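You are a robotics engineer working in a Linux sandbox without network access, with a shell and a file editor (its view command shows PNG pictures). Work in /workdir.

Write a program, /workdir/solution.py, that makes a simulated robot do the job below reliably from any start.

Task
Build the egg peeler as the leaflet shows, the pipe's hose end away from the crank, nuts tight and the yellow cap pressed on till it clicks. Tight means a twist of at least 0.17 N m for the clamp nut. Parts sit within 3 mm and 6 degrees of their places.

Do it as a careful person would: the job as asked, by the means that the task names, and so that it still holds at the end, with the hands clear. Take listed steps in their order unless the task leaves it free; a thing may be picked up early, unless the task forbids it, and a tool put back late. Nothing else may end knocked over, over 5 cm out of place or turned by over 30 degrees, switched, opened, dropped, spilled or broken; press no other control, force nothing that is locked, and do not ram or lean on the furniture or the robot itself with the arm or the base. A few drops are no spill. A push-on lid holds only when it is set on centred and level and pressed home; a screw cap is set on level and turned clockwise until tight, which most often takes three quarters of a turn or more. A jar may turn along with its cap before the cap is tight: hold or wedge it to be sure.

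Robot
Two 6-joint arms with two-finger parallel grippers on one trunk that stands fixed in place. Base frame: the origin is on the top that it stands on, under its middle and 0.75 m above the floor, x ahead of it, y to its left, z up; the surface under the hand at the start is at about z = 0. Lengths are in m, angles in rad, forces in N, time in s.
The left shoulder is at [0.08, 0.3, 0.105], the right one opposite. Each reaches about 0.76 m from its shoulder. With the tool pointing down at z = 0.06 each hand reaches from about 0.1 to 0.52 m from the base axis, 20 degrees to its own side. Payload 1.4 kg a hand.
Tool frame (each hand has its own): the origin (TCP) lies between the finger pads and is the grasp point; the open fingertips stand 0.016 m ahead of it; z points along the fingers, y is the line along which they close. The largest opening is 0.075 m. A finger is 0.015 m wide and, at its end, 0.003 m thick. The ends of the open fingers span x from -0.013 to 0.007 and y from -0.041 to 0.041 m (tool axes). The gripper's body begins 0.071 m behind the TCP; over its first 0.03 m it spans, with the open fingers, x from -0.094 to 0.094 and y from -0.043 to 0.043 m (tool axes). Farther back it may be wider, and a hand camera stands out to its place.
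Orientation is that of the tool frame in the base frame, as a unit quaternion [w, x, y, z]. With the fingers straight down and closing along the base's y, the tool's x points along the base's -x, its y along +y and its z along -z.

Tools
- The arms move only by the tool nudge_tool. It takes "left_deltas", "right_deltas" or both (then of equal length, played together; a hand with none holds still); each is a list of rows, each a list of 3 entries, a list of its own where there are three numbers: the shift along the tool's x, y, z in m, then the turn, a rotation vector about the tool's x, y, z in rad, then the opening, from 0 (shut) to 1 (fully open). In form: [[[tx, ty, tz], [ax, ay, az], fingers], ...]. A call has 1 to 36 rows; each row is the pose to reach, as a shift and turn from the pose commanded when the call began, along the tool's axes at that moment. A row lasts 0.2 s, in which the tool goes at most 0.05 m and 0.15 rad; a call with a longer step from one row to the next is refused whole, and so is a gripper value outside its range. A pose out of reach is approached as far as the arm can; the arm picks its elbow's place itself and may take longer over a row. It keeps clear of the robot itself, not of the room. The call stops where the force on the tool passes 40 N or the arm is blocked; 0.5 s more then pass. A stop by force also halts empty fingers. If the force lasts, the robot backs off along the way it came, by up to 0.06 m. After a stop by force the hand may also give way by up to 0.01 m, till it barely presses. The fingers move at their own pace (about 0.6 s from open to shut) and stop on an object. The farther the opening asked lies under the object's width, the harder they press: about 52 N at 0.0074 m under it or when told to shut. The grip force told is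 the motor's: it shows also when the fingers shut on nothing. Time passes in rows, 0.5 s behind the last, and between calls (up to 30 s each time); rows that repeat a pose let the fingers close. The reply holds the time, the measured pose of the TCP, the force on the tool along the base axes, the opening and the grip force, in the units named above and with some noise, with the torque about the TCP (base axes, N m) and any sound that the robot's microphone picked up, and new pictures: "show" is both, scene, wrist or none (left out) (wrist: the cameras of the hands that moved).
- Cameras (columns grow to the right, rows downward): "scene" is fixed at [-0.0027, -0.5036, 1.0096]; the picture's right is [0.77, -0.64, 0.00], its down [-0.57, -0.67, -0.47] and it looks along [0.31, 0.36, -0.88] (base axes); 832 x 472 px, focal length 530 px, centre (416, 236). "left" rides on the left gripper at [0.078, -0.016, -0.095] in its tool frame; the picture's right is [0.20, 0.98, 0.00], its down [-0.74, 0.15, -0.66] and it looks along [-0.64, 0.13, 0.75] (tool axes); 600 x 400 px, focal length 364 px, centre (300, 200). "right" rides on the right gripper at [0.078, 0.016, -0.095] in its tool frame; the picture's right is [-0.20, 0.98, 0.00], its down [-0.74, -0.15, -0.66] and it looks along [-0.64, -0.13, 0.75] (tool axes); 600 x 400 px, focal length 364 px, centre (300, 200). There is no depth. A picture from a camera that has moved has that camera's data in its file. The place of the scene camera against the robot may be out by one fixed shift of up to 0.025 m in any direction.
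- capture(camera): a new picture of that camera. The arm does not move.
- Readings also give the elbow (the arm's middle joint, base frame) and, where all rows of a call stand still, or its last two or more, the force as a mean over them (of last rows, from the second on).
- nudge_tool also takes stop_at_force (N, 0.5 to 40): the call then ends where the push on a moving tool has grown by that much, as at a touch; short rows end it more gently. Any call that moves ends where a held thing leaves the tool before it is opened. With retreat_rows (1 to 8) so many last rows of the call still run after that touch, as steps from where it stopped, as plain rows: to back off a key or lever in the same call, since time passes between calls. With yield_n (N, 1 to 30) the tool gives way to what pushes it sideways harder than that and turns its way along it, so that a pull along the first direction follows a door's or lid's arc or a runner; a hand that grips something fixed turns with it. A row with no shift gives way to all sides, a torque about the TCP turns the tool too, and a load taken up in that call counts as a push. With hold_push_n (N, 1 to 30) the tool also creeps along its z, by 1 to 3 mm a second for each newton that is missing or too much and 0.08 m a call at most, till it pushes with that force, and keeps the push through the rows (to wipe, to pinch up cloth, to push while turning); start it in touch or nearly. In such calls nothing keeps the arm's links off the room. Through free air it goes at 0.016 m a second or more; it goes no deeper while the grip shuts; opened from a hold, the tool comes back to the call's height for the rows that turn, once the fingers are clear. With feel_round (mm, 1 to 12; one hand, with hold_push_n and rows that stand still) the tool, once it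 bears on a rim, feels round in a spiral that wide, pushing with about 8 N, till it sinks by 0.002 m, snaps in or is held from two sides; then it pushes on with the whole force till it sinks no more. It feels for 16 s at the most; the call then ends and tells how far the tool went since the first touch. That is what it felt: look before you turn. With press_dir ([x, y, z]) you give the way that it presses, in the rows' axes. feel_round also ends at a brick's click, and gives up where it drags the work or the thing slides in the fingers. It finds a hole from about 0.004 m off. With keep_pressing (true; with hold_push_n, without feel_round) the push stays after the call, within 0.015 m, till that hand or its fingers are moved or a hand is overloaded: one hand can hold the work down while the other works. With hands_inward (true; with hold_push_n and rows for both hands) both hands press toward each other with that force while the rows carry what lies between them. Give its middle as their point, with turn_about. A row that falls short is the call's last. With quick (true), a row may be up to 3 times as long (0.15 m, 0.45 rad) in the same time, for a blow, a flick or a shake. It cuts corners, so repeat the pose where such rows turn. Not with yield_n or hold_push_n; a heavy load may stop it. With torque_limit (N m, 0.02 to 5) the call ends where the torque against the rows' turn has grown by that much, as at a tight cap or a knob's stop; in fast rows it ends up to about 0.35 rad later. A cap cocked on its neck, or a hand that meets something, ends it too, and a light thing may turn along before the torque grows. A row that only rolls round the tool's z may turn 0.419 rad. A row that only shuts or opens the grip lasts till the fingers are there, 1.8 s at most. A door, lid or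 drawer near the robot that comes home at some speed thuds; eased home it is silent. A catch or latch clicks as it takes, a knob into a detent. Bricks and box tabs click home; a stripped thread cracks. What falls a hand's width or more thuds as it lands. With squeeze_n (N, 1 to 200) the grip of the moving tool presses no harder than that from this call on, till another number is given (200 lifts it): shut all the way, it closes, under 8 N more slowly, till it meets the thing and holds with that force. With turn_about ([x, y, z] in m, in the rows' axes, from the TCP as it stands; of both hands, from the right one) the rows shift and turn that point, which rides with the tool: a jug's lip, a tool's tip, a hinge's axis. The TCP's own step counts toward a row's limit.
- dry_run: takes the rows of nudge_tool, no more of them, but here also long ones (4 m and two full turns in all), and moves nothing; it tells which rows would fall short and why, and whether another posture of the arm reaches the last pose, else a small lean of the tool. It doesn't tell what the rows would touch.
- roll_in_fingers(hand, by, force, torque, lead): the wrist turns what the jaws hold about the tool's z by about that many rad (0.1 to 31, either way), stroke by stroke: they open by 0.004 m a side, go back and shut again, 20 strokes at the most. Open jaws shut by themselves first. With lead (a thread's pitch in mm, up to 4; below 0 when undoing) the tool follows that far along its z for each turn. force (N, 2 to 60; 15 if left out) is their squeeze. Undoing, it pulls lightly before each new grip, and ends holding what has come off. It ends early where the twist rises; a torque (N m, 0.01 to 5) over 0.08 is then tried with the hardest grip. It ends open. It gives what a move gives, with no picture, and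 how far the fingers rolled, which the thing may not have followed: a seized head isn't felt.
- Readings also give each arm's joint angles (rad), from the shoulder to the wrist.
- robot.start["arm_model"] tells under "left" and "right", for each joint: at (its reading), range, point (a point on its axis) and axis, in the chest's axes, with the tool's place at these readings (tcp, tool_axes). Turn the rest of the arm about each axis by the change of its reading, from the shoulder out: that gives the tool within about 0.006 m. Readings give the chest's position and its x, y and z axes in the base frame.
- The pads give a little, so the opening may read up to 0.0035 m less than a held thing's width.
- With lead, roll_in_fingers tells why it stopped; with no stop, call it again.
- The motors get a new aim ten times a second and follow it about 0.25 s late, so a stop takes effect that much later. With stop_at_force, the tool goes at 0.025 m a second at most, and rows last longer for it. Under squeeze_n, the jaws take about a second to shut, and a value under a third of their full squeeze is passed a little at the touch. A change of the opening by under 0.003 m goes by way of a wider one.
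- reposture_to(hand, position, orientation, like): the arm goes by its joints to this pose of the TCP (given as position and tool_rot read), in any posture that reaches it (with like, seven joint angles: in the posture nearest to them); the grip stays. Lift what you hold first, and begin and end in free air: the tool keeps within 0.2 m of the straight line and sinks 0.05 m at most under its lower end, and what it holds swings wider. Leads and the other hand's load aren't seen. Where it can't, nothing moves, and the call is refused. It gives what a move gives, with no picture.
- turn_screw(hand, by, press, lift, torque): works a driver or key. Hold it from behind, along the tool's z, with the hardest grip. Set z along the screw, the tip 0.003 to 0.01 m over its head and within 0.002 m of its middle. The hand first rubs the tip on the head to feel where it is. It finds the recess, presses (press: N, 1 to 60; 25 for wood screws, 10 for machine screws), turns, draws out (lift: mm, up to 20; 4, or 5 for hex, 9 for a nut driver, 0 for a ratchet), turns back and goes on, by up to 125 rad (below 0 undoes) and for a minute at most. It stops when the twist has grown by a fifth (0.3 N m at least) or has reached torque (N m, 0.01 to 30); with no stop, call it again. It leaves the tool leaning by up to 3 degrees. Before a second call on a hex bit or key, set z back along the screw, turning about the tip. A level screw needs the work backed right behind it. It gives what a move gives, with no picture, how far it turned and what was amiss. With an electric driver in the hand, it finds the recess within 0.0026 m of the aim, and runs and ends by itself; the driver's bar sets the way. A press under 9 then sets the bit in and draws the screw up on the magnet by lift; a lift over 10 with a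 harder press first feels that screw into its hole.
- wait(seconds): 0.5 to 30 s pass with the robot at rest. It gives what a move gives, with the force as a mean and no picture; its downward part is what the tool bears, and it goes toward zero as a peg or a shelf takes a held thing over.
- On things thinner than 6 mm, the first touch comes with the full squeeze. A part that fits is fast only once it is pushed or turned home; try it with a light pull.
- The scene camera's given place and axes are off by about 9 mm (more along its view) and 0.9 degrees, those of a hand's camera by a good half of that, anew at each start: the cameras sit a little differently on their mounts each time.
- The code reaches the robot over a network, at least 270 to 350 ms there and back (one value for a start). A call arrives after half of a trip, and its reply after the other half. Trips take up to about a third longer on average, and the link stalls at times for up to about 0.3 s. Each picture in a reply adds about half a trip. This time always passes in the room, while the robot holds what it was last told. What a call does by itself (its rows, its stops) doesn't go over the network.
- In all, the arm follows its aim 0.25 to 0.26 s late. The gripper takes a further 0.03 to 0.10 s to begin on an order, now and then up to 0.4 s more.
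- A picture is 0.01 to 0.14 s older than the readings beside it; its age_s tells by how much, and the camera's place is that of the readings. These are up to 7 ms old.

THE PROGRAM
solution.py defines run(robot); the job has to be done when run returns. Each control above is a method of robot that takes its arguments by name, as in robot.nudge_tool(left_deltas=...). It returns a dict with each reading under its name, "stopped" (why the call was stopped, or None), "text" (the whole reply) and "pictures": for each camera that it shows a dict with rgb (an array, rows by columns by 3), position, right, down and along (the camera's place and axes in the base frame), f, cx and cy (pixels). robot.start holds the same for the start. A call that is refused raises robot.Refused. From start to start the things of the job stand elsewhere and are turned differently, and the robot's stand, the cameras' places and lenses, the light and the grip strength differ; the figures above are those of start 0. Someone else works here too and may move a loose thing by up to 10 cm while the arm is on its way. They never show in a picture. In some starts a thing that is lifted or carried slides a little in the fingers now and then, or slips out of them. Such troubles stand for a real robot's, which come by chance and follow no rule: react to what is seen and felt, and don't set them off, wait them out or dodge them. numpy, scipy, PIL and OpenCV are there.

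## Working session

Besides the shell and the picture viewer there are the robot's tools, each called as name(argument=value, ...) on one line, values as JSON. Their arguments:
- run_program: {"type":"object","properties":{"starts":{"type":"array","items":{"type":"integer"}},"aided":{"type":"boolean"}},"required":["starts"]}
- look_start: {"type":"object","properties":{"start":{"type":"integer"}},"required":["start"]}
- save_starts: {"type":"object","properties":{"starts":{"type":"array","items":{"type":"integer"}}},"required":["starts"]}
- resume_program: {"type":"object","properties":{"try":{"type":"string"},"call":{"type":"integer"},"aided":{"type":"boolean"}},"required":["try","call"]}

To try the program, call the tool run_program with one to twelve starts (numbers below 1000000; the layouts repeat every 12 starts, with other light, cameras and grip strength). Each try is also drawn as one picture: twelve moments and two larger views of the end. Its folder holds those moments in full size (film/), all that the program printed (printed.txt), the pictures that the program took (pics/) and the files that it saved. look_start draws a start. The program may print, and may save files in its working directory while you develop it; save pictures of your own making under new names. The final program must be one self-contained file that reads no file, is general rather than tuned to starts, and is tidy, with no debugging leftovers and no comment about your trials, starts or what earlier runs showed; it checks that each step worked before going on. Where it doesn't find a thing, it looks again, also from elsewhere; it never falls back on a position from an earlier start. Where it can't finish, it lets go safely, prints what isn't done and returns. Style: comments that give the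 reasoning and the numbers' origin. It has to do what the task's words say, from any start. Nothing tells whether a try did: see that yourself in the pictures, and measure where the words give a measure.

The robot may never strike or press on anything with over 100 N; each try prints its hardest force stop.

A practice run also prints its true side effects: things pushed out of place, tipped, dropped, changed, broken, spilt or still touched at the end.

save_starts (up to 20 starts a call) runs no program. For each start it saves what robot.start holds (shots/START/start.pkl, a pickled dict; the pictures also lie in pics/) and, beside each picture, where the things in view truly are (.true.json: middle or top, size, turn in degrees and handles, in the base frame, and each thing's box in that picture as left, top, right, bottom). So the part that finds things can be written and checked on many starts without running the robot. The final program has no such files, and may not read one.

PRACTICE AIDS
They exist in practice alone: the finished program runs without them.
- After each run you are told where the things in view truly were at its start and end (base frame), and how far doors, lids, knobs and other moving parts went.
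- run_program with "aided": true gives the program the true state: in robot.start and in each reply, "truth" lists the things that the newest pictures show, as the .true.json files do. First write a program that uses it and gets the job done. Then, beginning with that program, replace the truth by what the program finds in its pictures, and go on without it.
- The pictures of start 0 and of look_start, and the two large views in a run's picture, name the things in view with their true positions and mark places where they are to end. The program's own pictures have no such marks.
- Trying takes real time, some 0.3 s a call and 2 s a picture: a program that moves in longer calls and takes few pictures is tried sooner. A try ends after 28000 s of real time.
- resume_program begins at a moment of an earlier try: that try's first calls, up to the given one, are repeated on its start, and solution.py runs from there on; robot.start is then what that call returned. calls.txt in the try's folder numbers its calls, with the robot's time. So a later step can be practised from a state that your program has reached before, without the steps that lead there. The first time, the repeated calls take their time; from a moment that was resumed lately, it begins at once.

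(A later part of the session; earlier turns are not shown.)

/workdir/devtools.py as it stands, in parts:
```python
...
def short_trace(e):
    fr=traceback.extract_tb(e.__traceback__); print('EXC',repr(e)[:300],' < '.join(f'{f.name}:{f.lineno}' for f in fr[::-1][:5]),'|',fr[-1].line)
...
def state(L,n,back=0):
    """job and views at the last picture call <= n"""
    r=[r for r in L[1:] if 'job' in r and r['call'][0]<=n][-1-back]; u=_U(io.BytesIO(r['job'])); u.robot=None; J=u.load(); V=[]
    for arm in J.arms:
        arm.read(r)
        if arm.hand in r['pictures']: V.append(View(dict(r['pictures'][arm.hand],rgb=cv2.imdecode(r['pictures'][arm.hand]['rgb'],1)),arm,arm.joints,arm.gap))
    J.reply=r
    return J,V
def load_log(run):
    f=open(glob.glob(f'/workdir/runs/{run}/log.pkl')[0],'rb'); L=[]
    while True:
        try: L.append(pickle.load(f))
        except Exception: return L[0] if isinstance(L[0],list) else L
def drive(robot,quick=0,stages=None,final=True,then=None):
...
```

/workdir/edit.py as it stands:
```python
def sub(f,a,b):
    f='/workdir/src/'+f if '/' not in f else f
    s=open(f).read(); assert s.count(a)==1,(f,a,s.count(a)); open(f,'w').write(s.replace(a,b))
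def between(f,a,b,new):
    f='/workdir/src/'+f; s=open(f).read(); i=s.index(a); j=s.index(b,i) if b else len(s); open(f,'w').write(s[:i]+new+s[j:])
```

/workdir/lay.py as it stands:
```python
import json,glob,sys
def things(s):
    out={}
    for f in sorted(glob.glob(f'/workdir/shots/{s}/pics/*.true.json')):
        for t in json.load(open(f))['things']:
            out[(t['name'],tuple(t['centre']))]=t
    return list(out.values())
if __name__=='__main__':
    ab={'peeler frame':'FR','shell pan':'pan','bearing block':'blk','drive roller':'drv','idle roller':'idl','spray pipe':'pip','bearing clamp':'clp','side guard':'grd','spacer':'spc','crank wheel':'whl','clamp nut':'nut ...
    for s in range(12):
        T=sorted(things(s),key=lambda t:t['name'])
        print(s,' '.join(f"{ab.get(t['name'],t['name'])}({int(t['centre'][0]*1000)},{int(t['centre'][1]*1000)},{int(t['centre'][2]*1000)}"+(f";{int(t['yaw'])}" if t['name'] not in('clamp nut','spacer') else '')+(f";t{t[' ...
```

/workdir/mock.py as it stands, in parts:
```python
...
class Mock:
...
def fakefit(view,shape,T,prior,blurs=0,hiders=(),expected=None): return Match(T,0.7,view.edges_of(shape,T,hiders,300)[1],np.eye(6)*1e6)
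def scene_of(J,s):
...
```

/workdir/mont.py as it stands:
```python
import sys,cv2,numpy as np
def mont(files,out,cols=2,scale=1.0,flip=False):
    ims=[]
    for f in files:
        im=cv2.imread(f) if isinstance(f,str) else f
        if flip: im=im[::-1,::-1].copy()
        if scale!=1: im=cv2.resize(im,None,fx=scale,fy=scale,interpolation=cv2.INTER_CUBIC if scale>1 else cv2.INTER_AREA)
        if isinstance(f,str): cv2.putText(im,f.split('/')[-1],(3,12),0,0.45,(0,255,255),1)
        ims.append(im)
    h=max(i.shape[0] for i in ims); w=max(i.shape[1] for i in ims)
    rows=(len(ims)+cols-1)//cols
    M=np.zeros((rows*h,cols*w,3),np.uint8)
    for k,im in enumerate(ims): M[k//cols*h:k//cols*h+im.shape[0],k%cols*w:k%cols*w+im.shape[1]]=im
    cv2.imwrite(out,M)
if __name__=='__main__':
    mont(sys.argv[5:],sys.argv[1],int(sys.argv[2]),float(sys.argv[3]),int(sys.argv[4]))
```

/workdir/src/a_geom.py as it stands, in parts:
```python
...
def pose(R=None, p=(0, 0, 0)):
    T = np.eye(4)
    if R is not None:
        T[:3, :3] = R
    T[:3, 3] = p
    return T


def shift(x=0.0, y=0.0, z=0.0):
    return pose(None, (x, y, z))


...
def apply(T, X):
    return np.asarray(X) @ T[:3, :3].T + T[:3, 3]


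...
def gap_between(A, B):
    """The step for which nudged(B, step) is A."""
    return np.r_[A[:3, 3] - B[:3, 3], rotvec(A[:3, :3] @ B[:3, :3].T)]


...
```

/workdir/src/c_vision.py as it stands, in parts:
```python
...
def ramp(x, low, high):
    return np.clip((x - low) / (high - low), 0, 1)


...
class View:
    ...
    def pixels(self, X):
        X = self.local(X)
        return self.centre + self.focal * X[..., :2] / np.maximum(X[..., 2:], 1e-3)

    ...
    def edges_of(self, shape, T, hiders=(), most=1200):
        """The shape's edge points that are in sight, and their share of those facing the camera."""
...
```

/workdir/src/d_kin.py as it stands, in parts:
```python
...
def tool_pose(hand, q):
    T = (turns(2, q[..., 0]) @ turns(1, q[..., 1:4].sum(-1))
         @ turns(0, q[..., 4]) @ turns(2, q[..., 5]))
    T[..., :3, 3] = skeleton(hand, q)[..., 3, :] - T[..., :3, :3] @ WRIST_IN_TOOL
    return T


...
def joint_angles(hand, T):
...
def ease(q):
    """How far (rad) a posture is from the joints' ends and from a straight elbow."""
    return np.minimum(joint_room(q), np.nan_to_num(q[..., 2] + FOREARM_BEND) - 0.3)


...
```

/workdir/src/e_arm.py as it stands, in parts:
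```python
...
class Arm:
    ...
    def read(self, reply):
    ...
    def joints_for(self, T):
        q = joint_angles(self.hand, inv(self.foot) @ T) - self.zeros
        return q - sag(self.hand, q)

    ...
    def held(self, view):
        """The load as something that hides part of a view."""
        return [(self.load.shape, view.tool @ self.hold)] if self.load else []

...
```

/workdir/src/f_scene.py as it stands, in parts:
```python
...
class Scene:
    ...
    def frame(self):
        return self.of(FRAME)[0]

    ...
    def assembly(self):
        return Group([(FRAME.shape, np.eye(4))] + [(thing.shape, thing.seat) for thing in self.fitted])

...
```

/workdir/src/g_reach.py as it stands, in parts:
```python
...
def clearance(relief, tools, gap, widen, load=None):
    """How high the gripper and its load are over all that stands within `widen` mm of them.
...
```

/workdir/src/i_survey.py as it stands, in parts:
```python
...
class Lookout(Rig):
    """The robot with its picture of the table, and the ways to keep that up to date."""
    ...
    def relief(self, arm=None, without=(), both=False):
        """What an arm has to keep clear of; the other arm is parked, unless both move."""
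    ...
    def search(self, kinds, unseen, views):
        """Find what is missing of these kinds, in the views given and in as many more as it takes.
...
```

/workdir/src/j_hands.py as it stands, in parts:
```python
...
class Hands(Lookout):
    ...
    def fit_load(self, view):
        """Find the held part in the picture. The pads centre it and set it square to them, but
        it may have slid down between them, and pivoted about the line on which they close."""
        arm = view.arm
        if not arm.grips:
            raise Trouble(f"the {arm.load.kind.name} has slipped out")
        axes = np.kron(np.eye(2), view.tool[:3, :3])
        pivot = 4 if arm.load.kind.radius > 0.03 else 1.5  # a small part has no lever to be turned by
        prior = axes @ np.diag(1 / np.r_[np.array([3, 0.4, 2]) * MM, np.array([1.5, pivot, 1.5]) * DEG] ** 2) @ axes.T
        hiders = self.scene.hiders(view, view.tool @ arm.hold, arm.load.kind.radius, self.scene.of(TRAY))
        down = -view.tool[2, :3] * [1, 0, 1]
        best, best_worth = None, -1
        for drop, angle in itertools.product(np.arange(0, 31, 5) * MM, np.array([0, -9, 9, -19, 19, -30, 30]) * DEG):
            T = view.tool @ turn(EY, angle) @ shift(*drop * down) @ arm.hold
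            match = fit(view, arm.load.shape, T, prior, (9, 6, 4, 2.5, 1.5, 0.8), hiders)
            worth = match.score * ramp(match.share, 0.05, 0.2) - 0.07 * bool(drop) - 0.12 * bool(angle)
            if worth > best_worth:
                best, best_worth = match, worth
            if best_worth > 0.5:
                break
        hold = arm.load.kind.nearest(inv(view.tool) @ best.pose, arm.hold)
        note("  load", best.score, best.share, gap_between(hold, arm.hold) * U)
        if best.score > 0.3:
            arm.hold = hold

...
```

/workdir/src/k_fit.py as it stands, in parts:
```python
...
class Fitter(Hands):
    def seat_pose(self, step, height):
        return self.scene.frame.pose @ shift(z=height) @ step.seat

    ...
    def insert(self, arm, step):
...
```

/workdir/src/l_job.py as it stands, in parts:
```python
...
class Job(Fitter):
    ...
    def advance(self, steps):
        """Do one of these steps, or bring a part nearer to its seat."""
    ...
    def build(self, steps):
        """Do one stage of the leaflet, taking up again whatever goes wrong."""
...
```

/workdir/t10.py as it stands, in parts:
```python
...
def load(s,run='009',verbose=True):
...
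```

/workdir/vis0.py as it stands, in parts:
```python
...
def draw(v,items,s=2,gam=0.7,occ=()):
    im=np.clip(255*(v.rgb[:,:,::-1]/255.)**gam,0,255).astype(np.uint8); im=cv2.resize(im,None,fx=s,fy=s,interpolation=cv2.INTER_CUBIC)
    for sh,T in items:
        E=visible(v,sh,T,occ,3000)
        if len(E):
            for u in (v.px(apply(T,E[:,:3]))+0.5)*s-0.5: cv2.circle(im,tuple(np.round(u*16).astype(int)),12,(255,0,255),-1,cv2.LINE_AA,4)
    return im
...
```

```bash
cd /workdir; cat > t43.py <<'E'
from devtools import *
import mock
lib.fit=mock.fakefit; lib.slid=lambda v,s,T,*a:T; lib.rate=lambda v,k,T,h,b,p:mock.fakefit(v,k.shape,T,p,b,h); lib.Lookout.seek=lambda s,k,p:None
R=mock.Mock(2); J=Job(R); mock.scene_of(J,2); lib.note=lambda *a:None
for st in STAGES[:6]: J.build(st)
lib.note=note
try: J.advance(STAGES[6]); J.advance([s for s in STAGES[6] if s not in J.done])
except Trouble as e:
    short_trace(e); arm=[a for a in J.arms if a.load][0]; print(inv(arm.hold)[:3]*[1,1,1,1000], arm.width,[ (t.place*1000,t.pose[2,:3]) for t in J.scene.of(GUARD)])
    for step in STAGES[6]:
        tools=J.seat_pose(step,0)@GRASPS[GUARD].symmetries@inv(arm.hold); print(tools[:,2,2],arm.ease(arm.joints_for(tools)),arm.ease(arm.joints_for(shift(z=0.027)@tools)),clearance(J.relief(arm),tools,np.full(len(tools),arm.width+0.004),0)*1000)
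E
python t43.py 2>&1 | cut -c1-200 | tail -32
```

```text
 see side guard right 0.70 0.74 [0. 0. 0. 0. 0. 0.]
PICK side guard right 1.00 [ 490. -170.  31.] [31.2 0. 13.1] [-0.  3.4 -9.4] False
 see side guard right 0.70 0.93 [0. 0. 0. 0. 0. 0.]
 gap 2.80 3.80 off [-0. -0. 0. -0. 0. -0.]
  load 0.70 0.36 [-0. -0. 0. 0. 0. 0.]
  frame 0.70 0.40 [0. 0. 0. 0. 0. 0.]
  load 0.70 0.36 [ 0. 0. -0. -0. 0. -0.]
  frame 0.70 0.35 [0. 0. 0. 0. 0. 0.]
  off [-0. -0. 0. -0. 0. -0.]
 down [-0. -0. -2. -0. 0. -0.] [0 0 0] 
  load 0.70 0.19 [3.9 0. 3.6 0. 9. 0. ]
  load 0.70 0.40 [0. 0. 0. 0. 0. 0.]
  frame 0.70 0.37 [0. 0. 0. 0. 0. 0.]
  load 0.70 0.36 [ 0. 0. 0. -0. -0. -0.]
  frame 0.70 0.39 [0. 0. 0. 0. 0. 0.]
  off [-0. -0. 0. -0. 0. -0.]
 down [-0. -0. -2. -0. 0. -0.] [0 0 0] 
  load 0.70 0.20 [16.1 0.  6.9 -0. 30.  0. ]
EXC Trouble("the side guard can't be fitted as it is held") seating:2095 < bring:2129 < insert:2175 < advance:2354 < <module>:7 | raise Trouble(f"the {step.kind.name} can't be fitted as it is held")
[[ 0.52 -0.   -0.86 31.25]
 [-0.   -1.   -0.   -0.02]
 [-0.86  0.   -0.52 13.08]] 0.0028 [(array([ 435., -170.,   31.]), array([0., 0., 1.])), (array([ 490., -170.,   31.]), array([0., 0., 1.]))]
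[-0.52  0.52  0.52 -0.52] [ 1.06 -0.83 -1.   -1.  ] [ 1.13 -0.83 -1.   -1.  ] [ -23.97 -211.59 -211.59  -23.96]
[-0.52  0.52  0.52 -0.52] [ 1.02 -0.73 -1.   -1.  ] [ 1.01 -0.73 -1.   -1.  ] [ -38.37 -211.59 -211.59  -23.97]
```

```bash
cd /workdir; python - <<'E'
from edit import *
sub('j_hands.py','''            worth = match.score * ramp(match.share, 0.05, 0.2) - 0.07 * bool(drop) - 0.12 * bool(angle)
            if worth > best_worth:''','''            worth = match.score * ramp(match.share, 0.05, 0.2) - 0.07 * bool(drop) - 0.12 * bool(angle)
            if best is None:
                best, best_worth = match, match.score
            elif worth > best_worth:''')
sub('j_hands.py','best, best_worth = None, -1','best = best_worth = None')
E
python mock.py q 2 | cut -c1-300
cat > solution.py <<'E'
import sys; sys.path.insert(0,'/workdir')
from devtools import *
def run(robot): drive(robot,quick=3.0,stages=[0,1,4,6,7,8,9,10])
E
cat > summ.py <<'E'
import sys,re,glob
for d in sorted(glob.glob(f'/workdir/runs/{sys.argv[1]}*'),key=lambda d:int(d.split('start')[1])):
    out=[]; 
    try: lines=open(d+'/notes.txt').read().split('\n')
    except OSError: continue
    for l in lines:
        m=re.match(r'(\d+) (\d+) +(.*)',l)
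        if not m: continue
        n,t,s=m.groups(); v=lambda k=3,i=0:' '.join(re.findall(r'\[([^]]*)\]',s)[i].split()[:k])
        if s.startswith('PICK'):
            w=re.match(r'PICK (.*) (left|right) (\S+)',s); out.append(f"\n {n}/{t}s {w[1].split()[-1]} {w[2][0].upper()}{float(w[3]):.0f}"+('' if s.endswith('False') else '>'))
        elif s.startswith('down'): out.append(f'd{v().split()[2]}')
        elif s.startswith('wriggled'): out.append(f'w{v().split()[2]}')
        elif s.startswith('seated'): out.append(f'ok{s.split("[")[0].split()[-2]}({v()})')
        elif s.startswith('TROUBLE'): out.append(f'!!{n}:{s[8:48]}')
        elif s.startswith('!'): out.append(f'[{n}:{re.sub(r"stopped in row . .(left|right) hand.: ","",s[1:].strip())[:45]}]')
        elif s.startswith('load'):
            x=[float(a) for a in v(6).split()]
            if max(map(abs,x[:3]))>4 or max(map(abs,x[3:]))>4 or float(s.split()[1])<0.35: out.append(f'<{n}:load {s.split()[1]} {max(map(abs,x[:3])):.0f}mm {max(map(abs,x[3:])):.0f}d>')
        elif s.startswith('TURN'): out.append('T'+s.split()[1][0]+s.split()[2][:-3])
        elif s.startswith('TIGHT'): out.append('tight'+s.split()[1])
        elif s.startswith('SURVEYED'): out.append(f'survey {t}s lack'+s.split('lack')[1])
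        elif s.startswith('PUT'): out.append('putback')
    o=' '.join(out)
    if len(sys.argv)>2: o='\n'.join(l for i,l in enumerate(o.split('\n')) if i==0 or re.search(r'!!|\[\d|<| w-?\d|putback',l))
    print('==',d.split('/')[-1],o,'\n end',n,t)
E
```

```text
== 2 lack []
panL0 bloL0 rolL0 rolL5 claL0 claR1 nutL2 tl120.0 nutR2 tl135.0 nutR2 tl90.0 nutL3 tl135.0 guaR1 guaR2 spaR0 wheR3 capR2 pipL3 | t 974 calls 476 cpu 26
```

run_program(starts=[0,2,7,9], aided=true)

```text
start 0: the program ran to its end; ended at 2006 s after 451 calls; force stops 0; side effects: peeler block1 on the floor; picture: runs/026_start0/film.png
truly, at the start (base frame, m): peeler frame middle [0.383, 0.065, 0.053], turned 176.0 degrees; shell pan middle [0.114, 0.478, 0.014], turned -31.0 degrees; bearing block middle [0.278, 0.402, 0.021], turned 6.0 degrees; bearing block middle [0.245, 0.201, 0.018], turned -122.0 degrees; drive roller middle [0.351, 0.334, 0.026], turned -95.0 degrees; idle roller middle [0.407, 0.339, 0.026], turned -95.0 degrees; spray pipe middle [0.463, 0.328, 0.028], turned -95.0 degrees; bearing clamp middle [0.36, -0.087, 0.032], turned -174.0 degrees; side guard middle [0.435, -0.22, 0.031], turned -90.0 degrees; bearing clamp middle [0.351, -0.44, 0.032], turned 102.0 degrees; side guard middle [0.49, -0.22, 0.031], turned -90.0 degrees; spacer middle [0.176, -0.447, 0.013], turned -59.0 degrees; crank wheel middle [0.583, -0.442, 0.02], turned 58.0 degrees; clamp nut middle [0.176, -0.402, 0.007], turned 164.0 degrees; clamp nut middle [0.396, -0.341, 0.015], turned 111.0 degrees; clamp nut middle [0.232, -0.126, 0.011], turned -174.0 degrees
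truly, at the end (base frame, m): peeler frame middle [0.383, 0.065, 0.053], turned 176.0 degrees; shell pan middle [0.421, 0.063, 0.03], turned -4.0 degrees; bearing block middle [0.338, 0.068, 0.063], turned -4.0 degrees; drive roller middle [0.351, 0.334, 0.026], turned -95.0 degrees; idle roller middle [0.407, 0.339, 0.026], turned -95.0 degrees; spray pipe middle [0.463, 0.328, 0.028], turned -95.0 degrees; bearing clamp middle [0.36, -0.087, 0.032], turned -174.0 degrees; side guard middle [0.435, -0.22, 0.031], turned -90.0 degrees; bearing clamp middle [0.351, -0.44, 0.032], turned 102.0 degrees; side guard middle [0.49, -0.22, 0.031], turned -90.0 degrees; spacer middle [0.176, -0.447, 0.013], turned -59.0 degrees; crank wheel middle [0.583, -0.442, 0.02], turned 58.0 degrees; clamp nut middle [0.176, -0.402, 0.007], turned 164.0 degrees; clamp nut middle [0.396, -0.341, 0.015], turned 111.0 degrees; clamp nut middle [0.232, -0.126, 0.011], turned -174.0 degrees; spindle cap middle [0.402, -0.184, 0.016], turned 34.0 degrees
EXC Awkward('no hand can take the bearing block') approach:1984 < pick:1987 < advance:2352 < build:2410 < build:2416 | raise Awkward(thing)
done 2 calls 449 t 2005.3 real 1471 | 85:a move was cut short: out of reach | 86:a move was cut short: out of reach | 133:the bearing block is not where it was | 162:no hand can take the bearing block | 191:no hand can take the bearing block | 216:no hand can take the bearing block | 244:no hand can take the bearing block | 318:no hand can take the bearing block | 338:no hand can take the bearing block | 366:no hand can take the bearing block | 387:no hand can take the bearing block | 411:no hand can take the bearing block | 441:no hand can take the bearing block

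start 2: the program ran to its end; ended at 2161 s after 868 calls; force stops 0; side effects: none; picture: runs/026_start2/film.png
truly, at the start (base frame, m): peeler frame middle [0.331, 0.107, 0.053], turned -100.0 degrees; shell pan middle [0.27, 0.375, 0.022], turned 39.0 degrees; bearing block middle [0.368, 0.578, 0.013], turned 95.0 degrees; bearing block middle [0.131, 0.153, 0.013], turned 131.0 degrees; drive roller middle [0.369, 0.408, 0.026], turned -90.0 degrees; idle roller middle [0.424, 0.418, 0.026], turned -90.0 degrees; spray pipe middle [0.569, 0.449, 0.009], turned 103.0 degrees; bearing clamp middle [0.315, -0.399, 0.032], turned -61.0 degrees; side guard middle [0.435, -0.17, 0.031], turned -90.0 degrees; bearing clamp middle [0.146, -0.013, 0.032], turned 169.0 degrees; side guard middle [0.49, -0.17, 0.031], turned -90.0 degrees; crank wheel middle [0.501, -0.381, 0.024], turned 43.0 degrees; clamp nut middle [0.383, -0.149, 0.015], turned 29.0 degrees; clamp nut middle [0.21, -0.161, 0.011], turned 3.0 degrees; clamp nut middle [0.295, -0.206, 0.015], turned 171.0 degrees; clamp nut middle [0.36, -0.202, 0.015], turned 69.0 degrees
truly, at the end (base frame, m): peeler frame middle [0.331, 0.107, 0.053], turned -100.0 degrees; shell pan middle [0.337, 0.146, 0.03], turned 80.0 degrees; bearing block middle [0.352, 0.23, 0.063], turned 80.0 degrees; bearing block middle [0.323, 0.063, 0.063], turned -100.0 degrees; drive roller middle [0.391, 0.415, 0.026], turned -93.0 degrees; idle roller middle [0.446, 0.423, 0.026], turned -93.0 degrees; spray pipe middle [0.579, 0.45, 0.009], turned 94.0 degrees; bearing clamp middle [0.322, 0.062, 0.108], turned 80.0 degrees; side guard middle [0.372, 0.141, 0.081], turned -100.0 degrees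; bearing clamp middle [0.352, 0.229, 0.108], turned -100.0 degrees; side guard middle [0.303, 0.152, 0.081], turned -100.0 degrees; crank wheel middle [0.298, -0.002, 0.094], turned -95.0 degrees; clamp nut middle [0.383, -0.149, 0.015], turned 29.0 degrees; clamp nut middle [0.21, -0.161, 0.011], turned 3.0 degrees; clamp nut middle [0.295, -0.206, 0.015], turned 171.0 degrees; clamp nut middle [0.36, -0.202, 0.015], turned 69.0 degrees
EXC Awkward('no hand can take the spray pipe') approach:1984 < pick:1987 < advance:2352 < build:2410 < build:2416 | raise Awkward(thing)
done 10 calls 866 t 2161.3 real 1653 | 248:the frame is not where it was | 341:the side guard does not go onto its seat | 421:the hand does not get where it should | 431:the hand does not get where it should | 500:the cap has not clicked | 524:the cap has not clicked | 548:the cap has not clicked | 572:the cap has not clicked | 596:the cap has not clicked | 620:the cap has not clicked | 644:the cap has not clicked | 668:the cap has not clicked | 692:no hand can take the spray pipe | 706:no hand can take the spray pipe | 722:no hand can take the spray pipe | 733:no hand can take the spray pipe | 739:no hand can take the spray pipe |

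start 7: the program ran to its end; ended at 1526 s after 744 calls; force stops 0; side effects: none; picture: runs/026_start7/film.png
truly, at the start (base frame, m): peeler frame middle [0.343, 0.162, 0.053], turned -175.0 degrees; shell pan middle [0.19, 0.46, 0.02], turned 48.0 degrees; bearing block middle [0.315, 0.471, 0.021], turned 1.0 degrees; bearing block middle [0.212, 0.303, 0.02], turned -56.0 degrees; drive roller middle [0.367, 0.407, 0.026], turned -89.0 degrees; idle roller middle [0.422, 0.418, 0.026], turned -89.0 degrees; spray pipe middle [0.479, 0.413, 0.028], turned -89.0 degrees; bearing clamp middle [0.312, -0.113, 0.04], turned -86.0 degrees; side guard middle [0.435, -0.17, 0.031], turned -90.0 degrees; bearing clamp middle [0.272, -0.004, 0.032], turned 89.0 degrees; side guard middle [0.49, -0.17, 0.031], turned -90.0 degrees; spacer middle [0.16, -0.055, 0.013], turned -5.0 degrees; crank wheel middle [0.416, -0.339, 0.028], turned -47.0 degrees; clamp nut middle [0.121, -0.175, 0.007], turned 17.0 degrees; clamp nut middle [0.104, -0.118, 0.007], turned -79.0 degrees; clamp nut middle [0.407, -0.22, 0.015], turned 3.0 degrees
truly, at the end (base frame, m): peeler frame middle [0.343, 0.162, 0.053], turned -175.0 degrees; shell pan middle [0.382, 0.165, 0.03], turned 5.0 degrees; bearing block middle [0.467, 0.172, 0.063], turned -175.0 degrees; bearing block middle [0.298, 0.158, 0.063], turned 5.0 degrees; drive roller middle [0.367, 0.407, 0.026], turned -89.0 degrees; idle roller middle [0.422, 0.418, 0.026], turned -89.0 degrees; spray pipe middle [0.479, 0.414, 0.028], turned -89.0 degrees; bearing clamp middle [0.468, 0.172, 0.108], turned -175.0 degrees; side guard middle [0.386, 0.13, 0.081], turned 5.0 degrees; bearing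 clamp middle [0.298, 0.158, 0.108], turned 5.0 degrees; side guard middle [0.381, 0.2, 0.081], turned 5.0 degrees; crank wheel middle [0.229, 0.165, 0.094], turned 152.0 degrees; clamp nut middle [0.104, -0.118, 0.007], turned -79.0 degrees; clamp nut middle [0.414, -0.22, 0.015], turned 9.0 degrees; clamp nut middle [0.133, 0.04, 0.007], turned -99.0 degrees; spindle cap middle [0.258, 0.154, 0.088], turned -70.0 degrees
EXC Trouble('the cap has not clicked') press_home:2315 < advance:2364 < build:2410 < build:2416 < drive:104 | raise Trouble("the cap has not clicked")
done 9 calls 742 t 1525.7 real 1215 | 268:the side guard does not go onto its seat | 477:the cap has not clicked | 501:the cap has not clicked | 522:the cap has not clicked | 543:the cap has not clicked | 564:the cap has not clicked | 588:the cap has not clicked | 612:the cap has not clicked | 636:the cap has not clicked | 660:the cap has not clicked | 684:the cap has not clicked | 708:the cap has not clicked | 732:the cap has not clicked

start 9: the program ran to its end; ended at 1731 s after 750 calls; force stops 0; side effects: none; picture: runs/026_start9/film.png
truly, at the start (base frame, m): peeler frame middle [0.275, 0.075, 0.053], turned -89.0 degrees; shell pan middle [0.163, 0.469, 0.021], turned 11.0 degrees; bearing block middle [0.212, 0.392, 0.021], turned -78.0 degrees; bearing block middle [0.58, 0.426, 0.013], turned 174.0 degrees; drive roller middle [0.319, 0.408, 0.026], turned -90.0 degrees; idle roller middle [0.374, 0.419, 0.026], turned -90.0 degrees; spray pipe middle [0.458, 0.363, 0.018], turned 88.0 degrees; bearing clamp middle [0.117, -0.195, 0.032], turned -118.0 degrees; side guard middle [0.385, -0.17, 0.031], turned -90.0 degrees; bearing clamp middle [0.254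, -0.24, 0.04], turned -165.0 degrees; side guard middle [0.44, -0.17, 0.031], turned -90.0 degrees; spacer middle [0.173, -0.023, 0.013], turned -165.0 degrees; crank wheel middle [0.532, -0.201, 0.02], turned 147.0 degrees; clamp nut middle [0.212, -0.396, 0.007], turned -160.0 degrees; clamp nut middle [0.411, -0.352, 0.012], turned -117.0 degrees; clamp nut middle [0.129, 0.074, 0.007], turned -51.0 degrees
truly, at the end (base frame, m): peeler frame middle [0.275, 0.075, 0.053], turned -89.0 degrees; shell pan middle [0.274, 0.117, 0.03], turned -89.0 degrees; bearing block middle [0.272, 0.2, 0.063], turned -89.0 degrees; bearing block middle [0.276, 0.03, 0.063], turned -89.0 degrees; drive roller middle [0.319, 0.408, 0.026], turned -90.0 degrees; idle roller middle [0.374, 0.419, 0.026], turned -90.0 degrees; spray pipe middle [0.275, 0.129, 0.132], turned -88.0 degrees; bearing clamp middle [0.272, 0.2, 0.108], turned -89.0 degrees; side guard middle [0.309, 0.117, 0.081], turned -89.0 degrees; bearing clamp middle [0.277, 0.03, 0.108], turned -89.0 degrees; side guard middle [0.239, 0.115, 0.081], turned -89.0 degrees; spacer middle [0.265, -0.037, 0.061], turned -101.0 degrees; crank wheel middle [0.265, -0.037, 0.094], turned -86.0 degrees; clamp nut middle [0.212, -0.396, 0.007], turned -160.0 degrees; clamp nut middle [0.411, -0.352, 0.012], turned -116.0 degrees; clamp nut middle [0.129, 0.074, 0.007], turned -51.0 degrees
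done 11 calls 740 t 1730.8 real 1298 | 158:the hand does not get where it should | 166:the hand does not get where it should | 181:the hand does not get where it should | 189:the hand does not get where it should | 204:the hand does not get where it should | 226:the hand does not get where it should | 234:the hand does not get where it should | 416:the hand does not get where it should | 431:the hand does not get where it should | 538:the crank wheel does not go onto its seat | 560:the hand does not get where it should | 609:the crank wheel is not down on its seat | 687:the cap has not clicked
```

```bash
cd /workdir; python summ.py 026 | cut -c1-420
```

```text
== 026_start0 survey 146s lack [] 
 32/159s pan L1 d0.3 ok0.67(-1.0 -0.0 0.4) 
 62/222s block L0 d0.7 ok0.64(-0.6 -0.1 0.5) !!85:a move was cut short: out of reach !!86:a move was cut short: out of reach 
 90/290s block R9> 
 111/343s block L9> [128:thud, thud] 
 131/387s block L9> !!133:the bearing block is not where it was !!162:no hand can take the bearing block !!191:no hand can take the bearing block !!216:no hand can take the bearing block !!244:no hand can take the bearing block !!318:no hand can take the bearing block !!338:no hand can take the bearing block !!366:no hand can take the bearing block !!387:no hand can take the bearing block !!411:no hand can take the b
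 end 441 1959
== 026_start2 survey 171s lack [] 
 39/182s pan L0 d63.6 w58.9 d-0.0 ok0.66(-0.3 -0.1 0.3) 
 71/253s block L0 d1.1 ok0.68(-0.3 0.4 1.0) 
 95/303s block L0 d2.1 ok0.68(-0.1 -0.6 1.1) 
 121/351s clamp L0 d3.8 ok0.66(1.1 0.0 2.4) 
 146/402s clamp R1 d2.9 ok0.70(0.1 0.2 2.0) 
 169/448s guard R1 d19.9 w20.1 d20.4 w19.7 d19.9 d19.7 w14.1 d-1.8 ok0.85(0.3 0.3 -1.2) 
 214/543s guard R2 d21.4 w21.5 d21.8 w17.8 d-0.5 !!248:the frame is not where it was 
 273/674s guard R2 d21.5 w21.1 d21.1 w20.5 d20.5 d21.4 w21.6 d21.8 w21.3 d21.6 d21.0 w21.7 d21.9 w21.5 d21.2 !!341:the side guard does not go onto its seat 
 357/856s guard L4 d-0.1 ok0.82(0.2 -0.1 -1.0) 
 386/917s spacer R0 d-0.2 ok0.76(-0.4 -0.1 0.7) 
 413/970s wheel R3 !!421:the hand does not get where it should 
 425/991s wheel R3 !!431:the hand does not get where it should 
 435/1010s wheel R6 d-1.2 ok0.64(-0.2 -0.5 -1.4) 
 459/1066s cap R1 d0.2 ok0.92(0.3 0.3 1.3) !!500:the cap has not clicked !!524:the cap has not clicked !!548:the cap has not clicked !!572:the cap has not clicked !!596:the cap has not clicked !!620:the cap has not clicked !!644:the cap has not clicked !!668:the cap has not clicked [686:snap] !!692:no hand can take the spray pipe !!706:no hand can take the spray pipe !!722:no hand can take the spray pipe !!733:no han
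 756/1718s pipe L5 !!762:the hand does not get where it should !!764:no hand can take the spray pipe !!785:no hand can take the spray pipe !!804:no hand can take the spray pipe 
 828/2008s pipe L7 !!834:the hand does not get where it should !!836:no hand can take the spray pipe !!859:no hand can take the spray pipe 
 end 859 2126
== 026_start7 survey 140s lack [] 
 31/154s pan L0 d63.7 w59.0 d0.5 ok0.62(-0.2 -0.1 -1.1) 
 64/223s block L1 d0.3 ok0.69(-0.3 -0.0 -0.0) 
 94/286s block L4> 
 114/330s block L0 d0.3 ok0.72(-0.1 0.5 0.8) 
 142/387s clamp L0 d3.3 ok0.73(0.4 -0.7 -0.1) 
 166/433s clamp L1 d0.4 ok0.77(0.5 0.2 0.8) 
 196/500s guard L4 d19.0 w19.5 d19.6 w19.8 d19.6 d19.4 w15.4 d1.4 w-1.5 d-1.5 d19.3 w16.0 d1.8 w-1.0 d-1.1 !!268:the side guard does not go onto its seat 
 284/678s guard L1 d4.3 w4.0 d3.7 ok0.95(-0.0 0.3 -0.3) 
 314/740s guard R4> 
 336/805s guard L0 d19.4 w19.0 d18.6 w19.2 d19.1 d0.3 ok0.70(-0.0 0.3 0.4) 
 380/892s spacer L0 d-0.1 ok0.80(0.1 -0.4 0.2) 
 408/951s wheel R3 d-2.3 ok0.74(0.1 -0.1 -1.7) 
 436/1011s cap L2 d1.1 ok0.96(0.2 -0.3 1.1) !!477:the cap has not clicked !!501:the cap has not clicked !!522:the cap has not clicked !!543:the cap has not clicked !!564:the cap has not clicked !!588:the cap has not clicked !!612:the cap has not clicked !!636:the cap has not clicked !!660:the cap has not clicked !!684:the cap has not clicked !!708:the cap has not clicked !!732:the cap has not clicked 
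 end 732 1491
== 026_start9 survey 172s lack [] 
 36/187s pan L0 d0.7 ok0.63(-0.5 0.5 -0.7) 
 65/247s block L3 d0.6 ok0.68(-1.0 -0.3 0.8) 
 90/294s block L4 d0.9 ok0.59(-0.8 0.4 0.1) 
 120/357s clamp R0 d2.1 ok0.71(0.5 -0.6 0.7) 
 155/432s clamp L4 !!158:the hand does not get where it should 
 163/448s clamp L5 [166:the arm was blocked (arm near the robot's bod] !!166:the hand does not get where it should 
 175/486s clamp L7 !!181:the hand does not get where it should 
 186/511s clamp L7 [189:the arm was blocked (arm near the robot's bod] !!189:the hand does not get where it should 
 201/564s clamp L9 !!204:the hand does not get where it should 
 223/659s clamp L10 [226:the arm was blocked (hand on something outsid] !!226:the hand does not get where it should 
 231/680s clamp L9 !!234:the hand does not get where it should 
 239/695s clamp L11 <249:load 0.34 5mm 2d> <253:load 0.31 1mm 1d> d15.8 w16.7 d16.4 w16.1 d16.0 d14.8 w12.7 d3.4 ok0.67(0.2 0.4 1.1) 
 293/826s guard R1 d24.8 w23.0 d2.8 w1.2 d1.0 ok0.95(0.1 0.0 -2.2) 
 329/898s guard R1 d-1.0 ok0.60(-0.4 0.3 -0.1) 
 359/958s spacer L0 d0.5 <386:load 0.65 1mm 8d> <392:load 0.60 1mm 9d> d2.2 ok0.80(-0.3 0.3 0.6) 
 410/1059s wheel R6> !!416:the hand does not get where it should 
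 420/1077s wheel R7 !!431:the hand does not get where it should 
 435/1107s wheel R6> 
 462/1159s wheel R2 d33.6 w31.1 d30.1 w29.6 d29.6 d34.1 w32.1 d28.7 w28.0 d26.6 d30.6 w29.7 d29.5 w28.8 d28.1 !!538:the crank wheel does not go onto its sea 
 554/1365s wheel R3 !!560:the hand does not get where it should 
 564/1383s wheel R3 d27.1 w25.4 d21.6 w19.5 d1.3 ok0.75(0.1 0.2 -1.2) ok0.78(0.0 0.3 -1.2) !!609:the crank wheel is not down on its seat 
 613/1488s wheel L1 d1.0 ok0.77(-0.1 0.8 -1.0) 
 644/1545s cap L2 d0.6 ok0.89(0.5 -0.4 0.3) !!687:the cap has not clicked [701:snap] 
 705/1646s pipe L3 d1.7 ok0.75(1.0 0.0 -0.5) 
 end 733 1699
```

```bash
cd /workdir; awk '$1>=480 && $1<=500' runs/026_start2/notes.txt | cut -c1-130; echo; awk '$1>=672 && $1<=690' runs/026_start2/notes.txt | cut -c1-130;  echo; awk '$1>=456 && $1<=477' runs/026_start7/notes.txt | cut -c1-130; echo;  awk '$1>=668 && $1<=703' runs/026_start9/notes.txt | cut -c1-130 | sed -n '1,8p;14,30p'
```

```text
481 1102   frame 0.58 0.66 [-0.4 0.8 0.4 -0.0 -0.0 0.0]
486 1110   press [-0.1 0.0 3.6] [1.5 -0.3 6.6 0.4 -1.1 -0.3] 
487 1112   press [-0.8 -0.6 3.8] [2.3 -0.7 6.2 0.5 -1.3 -0.2] 
488 1113   press [-1.5 -0.5 5.9] [3.0 -0.7 5.8 0.7 -1.8 -0.3] 
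489 1114   press [-1.8 -0.1 5.3] [3.4 -0.8 5.5 0.8 -1.9 -0.3] 
490 1116   press [-1.8 -1.7 6.9] [3.6 -0.9 5.1 1.0 -2.3 -0.4] 
491 1118   press [-1.4 -0.4 6.1] [4.3 -0.8 4.4 1.1 -2.8 -0.3] 
492 1119   press [-1.9 -1.4 7.4] [5.2 -0.2 3.9 1.1 -3.4 -0.5] 
493 1120   press [-1.7 -1.2 6.4] [6.8 0.6 3.3 1.3 -3.9 -0.4] 
494 1122   press [-1.3 -1.1 7.6] [7.3 0.8 2.8 1.6 -4.2 -0.3] 
495 1123   press [0.4 -0.4 6.7] [11.2 2.6 -0.3 2.0 -4.9 -0.6] 
496 1125   press [-1.8 -0.4 8.3] [12.0 2.5 -1.3 2.0 -5.3 -0.7] 
497 1126   press [-1.8 -1.9 8.8] [12.2 2.7 -1.5 2.5 -5.7 -0.6] 
498 1128   press [-0.9 -1.0 8.3] [12.8 3.6 -2.0 2.9 -6.2 -0.5] 
500 1132 TROUBLE the cap has not clicked

673 1406   frame 0.57 0.69 [-0.1 0.2 -0.3 0.0 -0.0 -0.0]
678 1414   press [0.9 0.2 0.6] [-0.1 -1.1 5.7 0.9 -0.4 0.1] 
679 1416   press [-2.0 -0.2 2.4] [0.4 -1.1 5.5 0.8 -0.8 0.1] 
680 1418   press [-1.2 0.7 3.5] [0.4 -1.2 5.4 1.0 -1.0 0.2] 
681 1419   press [-0.8 -0.6 4.8] [0.2 -1.2 4.9 1.3 -1.3 0.1] 
682 1420   press [-2.3 0.5 7.0] [0.2 -1.1 4.7 1.1 -1.5 0.2] 
683 1422   press [-2.5 0.1 7.5] [0.1 -1.1 4.5 1.2 -1.8 0.1] 
684 1423   press [-3.5 0.8 8.5] [0.1 -1.4 4.3 1.5 -2.0 0.1] 
685 1425   press [-4.4 0.8 10.8] [-0.1 -1.3 4.0 1.3 -2.5 0.3] 
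686 1426    ! snap 
686 1426   press [-4.1 1.0 10.9] [-0.4 -1.2 3.8 1.3 -2.8 0.5] snap
688 1431 STAGE 9 done rss 648

459 1066   frame 0.68 0.49 [-0.1 -1.3 0.1 -0.2 -0.0 -0.1]
459 1066  seated spindle cap 0.96 1.00 [0.2 -0.3 1.1 -0.5 -0.0 0.0]
461 1069   frame 0.70 0.56 [0.4 1.1 0.1 -0.1 0.1 0.2]
463 1072   press [-0.4 0.8 4.0] [0.2 -2.1 5.0 -0.8 0.1 -0.2] 
464 1074   press [-1.0 1.6 5.6] [-0.3 -3.0 4.4 -1.3 -0.2 -0.2] 
465 1075   press [-0.3 1.7 5.8] [-0.1 -4.7 3.7 -2.0 -0.6 -0.3] 
466 1076   press [0.3 2.7 6.5] [0.4 -5.3 3.3 -2.4 -0.8 -0.3] 
467 1078   press [-0.2 1.1 8.3] [0.5 -6.8 2.4 -3.0 -0.8 -0.2] 
468 1079   press [1.1 -0.7 5.7] [2.0 -10.3 -0.9 -4.3 -1.2 -0.3] 
469 1081   press [-0.2 0.4 8.7] [1.8 -10.5 -1.4 -4.4 -1.1 -0.3] 
470 1082   press [-0.7 2.7 11.6] [1.9 -10.9 -1.6 -4.6 -1.2 -0.3] 
471 1084   press [-0.2 2.4 11.8] [1.6 -12.0 -2.1 -5.1 -1.3 -0.3] 
472 1085   press [0.4 4.3 14.4] [2.1 -13.2 -2.7 -5.6 -1.4 -0.3] 
473 1087   press [-1.0 2.7 14.6] [2.4 -13.5 -3.0 -5.9 -1.7 -0.1] 
474 1088   press [-2.1 4.6 17.2] [2.9 -13.7 -3.9 -6.2 -1.6 -0.1] 
475 1090   press [-1.1 2.0 15.1] [5.3 -15.2 -5.6 -6.7 -2.3 -0.1] 
477 1094 TROUBLE the cap has not clicked

668 1584   frame 0.69 0.28 [-0.4 -0.9 0.0 -0.1 0.1 -0.1]
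673 1592   press [0.9 0.5 2.8] [-0.5 -0.6 5.6 -0.3 0.0 -0.2] 
674 1594   press [1.6 0.3 3.8] [-1.0 -0.6 5.5 -0.7 -0.4 -0.2] 
675 1595   press [0.5 0.8 4.8] [-0.8 -0.4 5.1 -1.2 -0.3 -0.2] 
676 1596   press [0.6 1.8 5.0] [-1.0 -0.5 4.9 -1.6 -0.3 -0.2] 
677 1598   press [0.8 2.0 6.8] [-1.0 -0.8 4.8 -1.8 -0.2 -0.2] 
678 1599   press [0.7 1.5 5.2] [-1.3 -1.6 3.3 -2.3 -0.2 -0.2] 
679 1601   press [1.9 3.4 8.9] [-1.1 -1.6 2.8 -2.6 0.2 -0.1] 
685 1610   press [-0.1 2.1 15.1] [-0.8 -5.3 2.3 -4.7 -1.4 -0.3] 
687 1614 TROUBLE the cap has not clicked
692 1622   frame 0.67 0.27 [-0.0 -0.1 -0.3 -0.0 -0.0 -0.1]
695 1627   press [0.8 0.2 2.3] [-0.6 0.6 4.3 -0.5 0.0 -0.0] 
696 1629   press [-0.2 1.0 2.0] [-0.5 0.7 4.1 -0.9 -0.0 -0.1] 
697 1630   press [0.4 1.3 4.6] [-1.2 0.1 3.7 -1.2 -0.1 -0.1] 
698 1632   press [0.4 1.2 5.9] [-1.1 0.1 3.4 -1.7 0.3 -0.1] 
699 1633   press [0.8 2.0 9.0] [-0.6 0.3 3.2 -2.0 0.6 0.1] 
700 1635   press [1.2 1.5 7.6] [-1.0 0.5 3.2 -2.6 0.1 -0.0] 
701 1636    ! snap 
701 1636   press [1.1 3.1 9.4] [-1.0 0.3 3.1 -2.6 0.1 -0.0] snap
703 1640 STAGE 9 done rss 591
```

```bash
cd /workdir; cat > show.py <<'E'
from devtools import *
import mont
# usage: show.py [-s scale] [-c cols] [-z x0,y0,x1,y1] run:call ...   draws the believed scene over the pictures
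a=sys.argv[1:]; opt={'-s':'1','-c':'2','-z':'0,0,600,400','-d':'1'}
while a[0] in opt: opt[a[0]]=a[1]; a=a[2:]
s=float(opt['-s']); x0,y0,x1,y1=(int(int(v)*s) for v in opt['-z'].split(',')); Ls={}; ims=[]
for x in a:
    if ':' in x: run,x=x.split(':')
    if run not in Ls: Ls[run]=load_log(run)
    L=Ls[run]; J,V=state(L,int(x)); n=J.reply['call'][0]
    later=[r for r in L[1:] if 'job' in r and r['call'][0]>n]
    for v in V:
        items=[(J.scene.assembly(),J.scene.frame.pose)]+[(t.shape,t.pose) for t in J.scene.things if t.kind in PARTS and t.seat is None and not t.held]+v.arm.held(v)
        im=draw(v,[],s,0.8)
        if opt['-d']=='1':
            for sh,T in items:
                E,_=v.edges_of(sh,T,[it for it in items if it[0] is not sh],2500)
                col=(0,255,255) if v.arm.load and sh is v.arm.load.shape else (255,0,255)
                for u in (v.pixels(apply(T,E[:,:3]))+0.5)*s-0.5: cv2.circle(im,tuple(int(x) for x in np.round(u*16)),7,col,-1,cv2.LINE_AA,4)
        im=im[y0:y1,x0:x1].copy(); cv2.putText(im,f'{run[-7:]}:{n}{v.arm.hand[0]}',(3,14),0,0.5,(0,255,0),1); ims.append(im)
mont.mont(ims,'v/a.png',int(opt['-c']))
E
python show.py -s 1.3 -c 3 -z 120,0,500,330 026_start2:482 506 680 026_start7:462 483 026_start9:693
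```

```text
Traceback (most recent call last):
  File "/workdir/show.py", line 17, in <module>
    E,_=v.edges_of(sh,T,[it for it in items if it[0] is not sh],2500)
        ~~~~~~~~~~^^^^^^^^^^^^^^^^^^^^^^^^^^^^^^^^^^^^^^^^^^^^^^^^^^^
  File "/tmp/all_1000.py", line 537, in edges_of
    clear = self.shows(apply(T, edges[:, :3]), hiders)
  File "/tmp/all_1000.py", line 527, in shows
    clear[clear] = ~shape.hides(apply(back, X[clear]), apply(back, self.eye), 0.7 * MM)
                    ~~~~~~~~~~~^^^^^^^^^^^^^^^^^^^^^^^^^^^^^^^^^^^^^^^^^^^^^^^^^^^^^^^^
TypeError: Group.hides() takes 3 positional arguments but 4 were given
```

View /workdir/v/a.png

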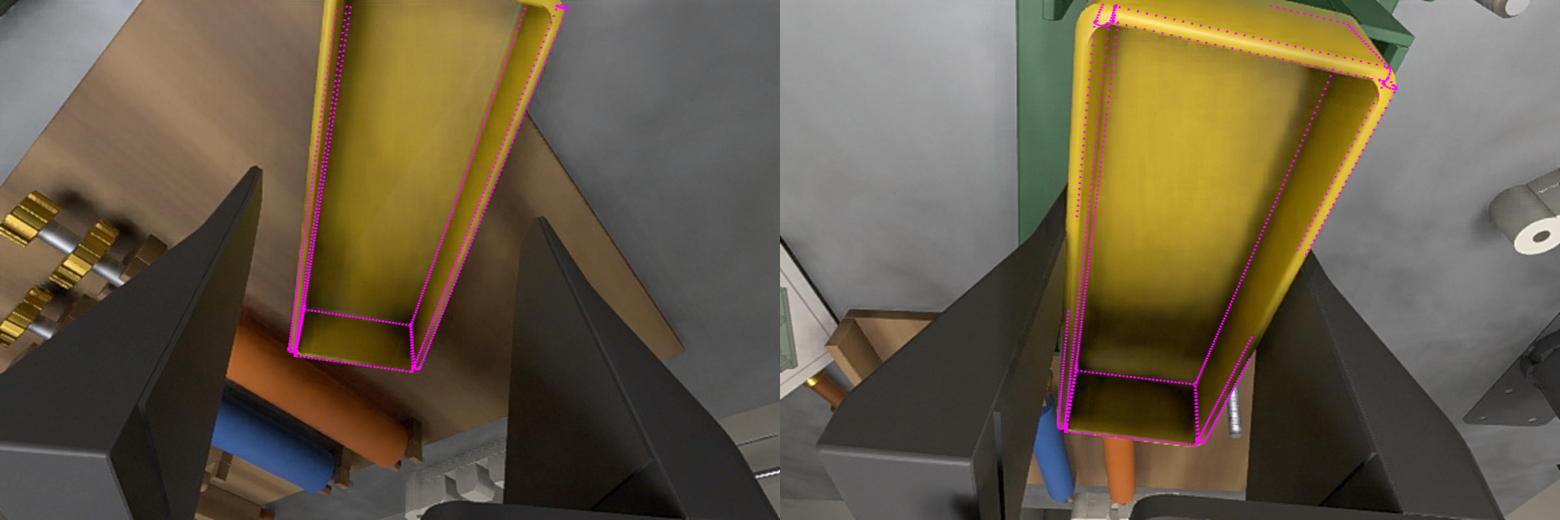

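```bash
cd /workdir; sed -i 's/\[it for it in items if it\[0\] is not sh\]/[it for it in items[1:] if it[0] is not sh]/' show.py; cat > t44.py <<'E'
from devtools import *
def jac(h,q):
    T=tool_pose(h,q); return np.transpose([gap_between(tool_pose(h,q+1e-4*e),T)/1e-4 for e in np.eye(6)])
D=[]
for run in ('026_start2','026_start7','026_start9'):
    L=[r for r in load_log(run)[1:] if r['call'][1]!='dry_run']; dirty={h:False for h in HANDS}
    for r1,r2 in zip(L,L[1:]):
        for h in HANDS:
            if r1.get('stopped') or any('out of reach' in k for k in r1): dirty[h]=True
            if r1['call'][1]=='reposture_to' and r1['call'][2]['hand']==h: dirty[h]=False
            if h+'_deltas' in r1['rows'] and not dirty[h]:
                w,x,y,z=r1[h+'_tool_rot']; q=joint_angles(h,pose(Rotation.from_quat([x,y,z,w]).as_matrix(),r1[h+'_position'])); a=joint_angles(h,r2['aims'][h])
                W=np.r_[r1[h+'_contact_force'],r1[h+'_wrist_torque']]
                if np.linalg.norm(W[:3])>4.5 and np.isfinite(a).all() and ease(a)>0: D.append((jac(h,q).T@W,q-a,int(run[-1])))
tau,lead,S=(np.array([d[k] for d in D]) for k in range(3)); print(len(D))
for s in (2,7,9):
  k=S==s; out=[]
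  for j in range(6):
    K=(tau[k,j]@lead[k,j])/(lead[k,j]@lead[k,j]); out.append(f'{K:.1f}(r={np.corrcoef(tau[k,j],lead[k,j])[0,1]:.2f},sd={np.std(tau[k,j]-K*lead[k,j]):.2f},max={np.abs(lead[k,j]).max()/DEG:.1f})')
  print(s,k.sum(),*out)
K=np.array([80,80,80,10,10,10.])
E
python t44.py; python show.py -s 1.3 -c 3 -z 120,0,500,330 026_start2:482 506 680 026_start7:462 483 026_start9:693
```

```text
265
2 121 119.7(r=0.79,sd=0.31,max=0.9) 70.3(r=0.89,sd=0.56,max=4.3) 67.8(r=0.81,sd=0.57,max=2.5) 4.2(r=0.39,sd=0.43,max=5.2) 10.8(r=0.94,sd=0.10,max=4.7) 8.6(r=0.43,sd=0.06,max=0.6)
7 124 -43.4(r=-0.04,sd=0.39,max=1.2) 84.2(r=0.82,sd=0.44,max=2.3) 56.5(r=0.88,sd=0.42,max=3.5) 3.5(r=0.46,sd=0.21,max=3.6) 11.4(r=0.90,sd=0.14,max=6.1) 0.7(r=0.03,sd=0.04,max=1.4)
9 20 79.0(r=0.70,sd=0.25,max=0.7) 90.7(r=0.94,sd=0.54,max=3.7) 66.3(r=0.83,sd=0.73,max=3.1) -2.1(r=-0.17,sd=0.42,max=2.8) 11.7(r=0.82,sd=0.12,max=2.8) -6.3(r=0.08,sd=0.08,max=0.5)
```

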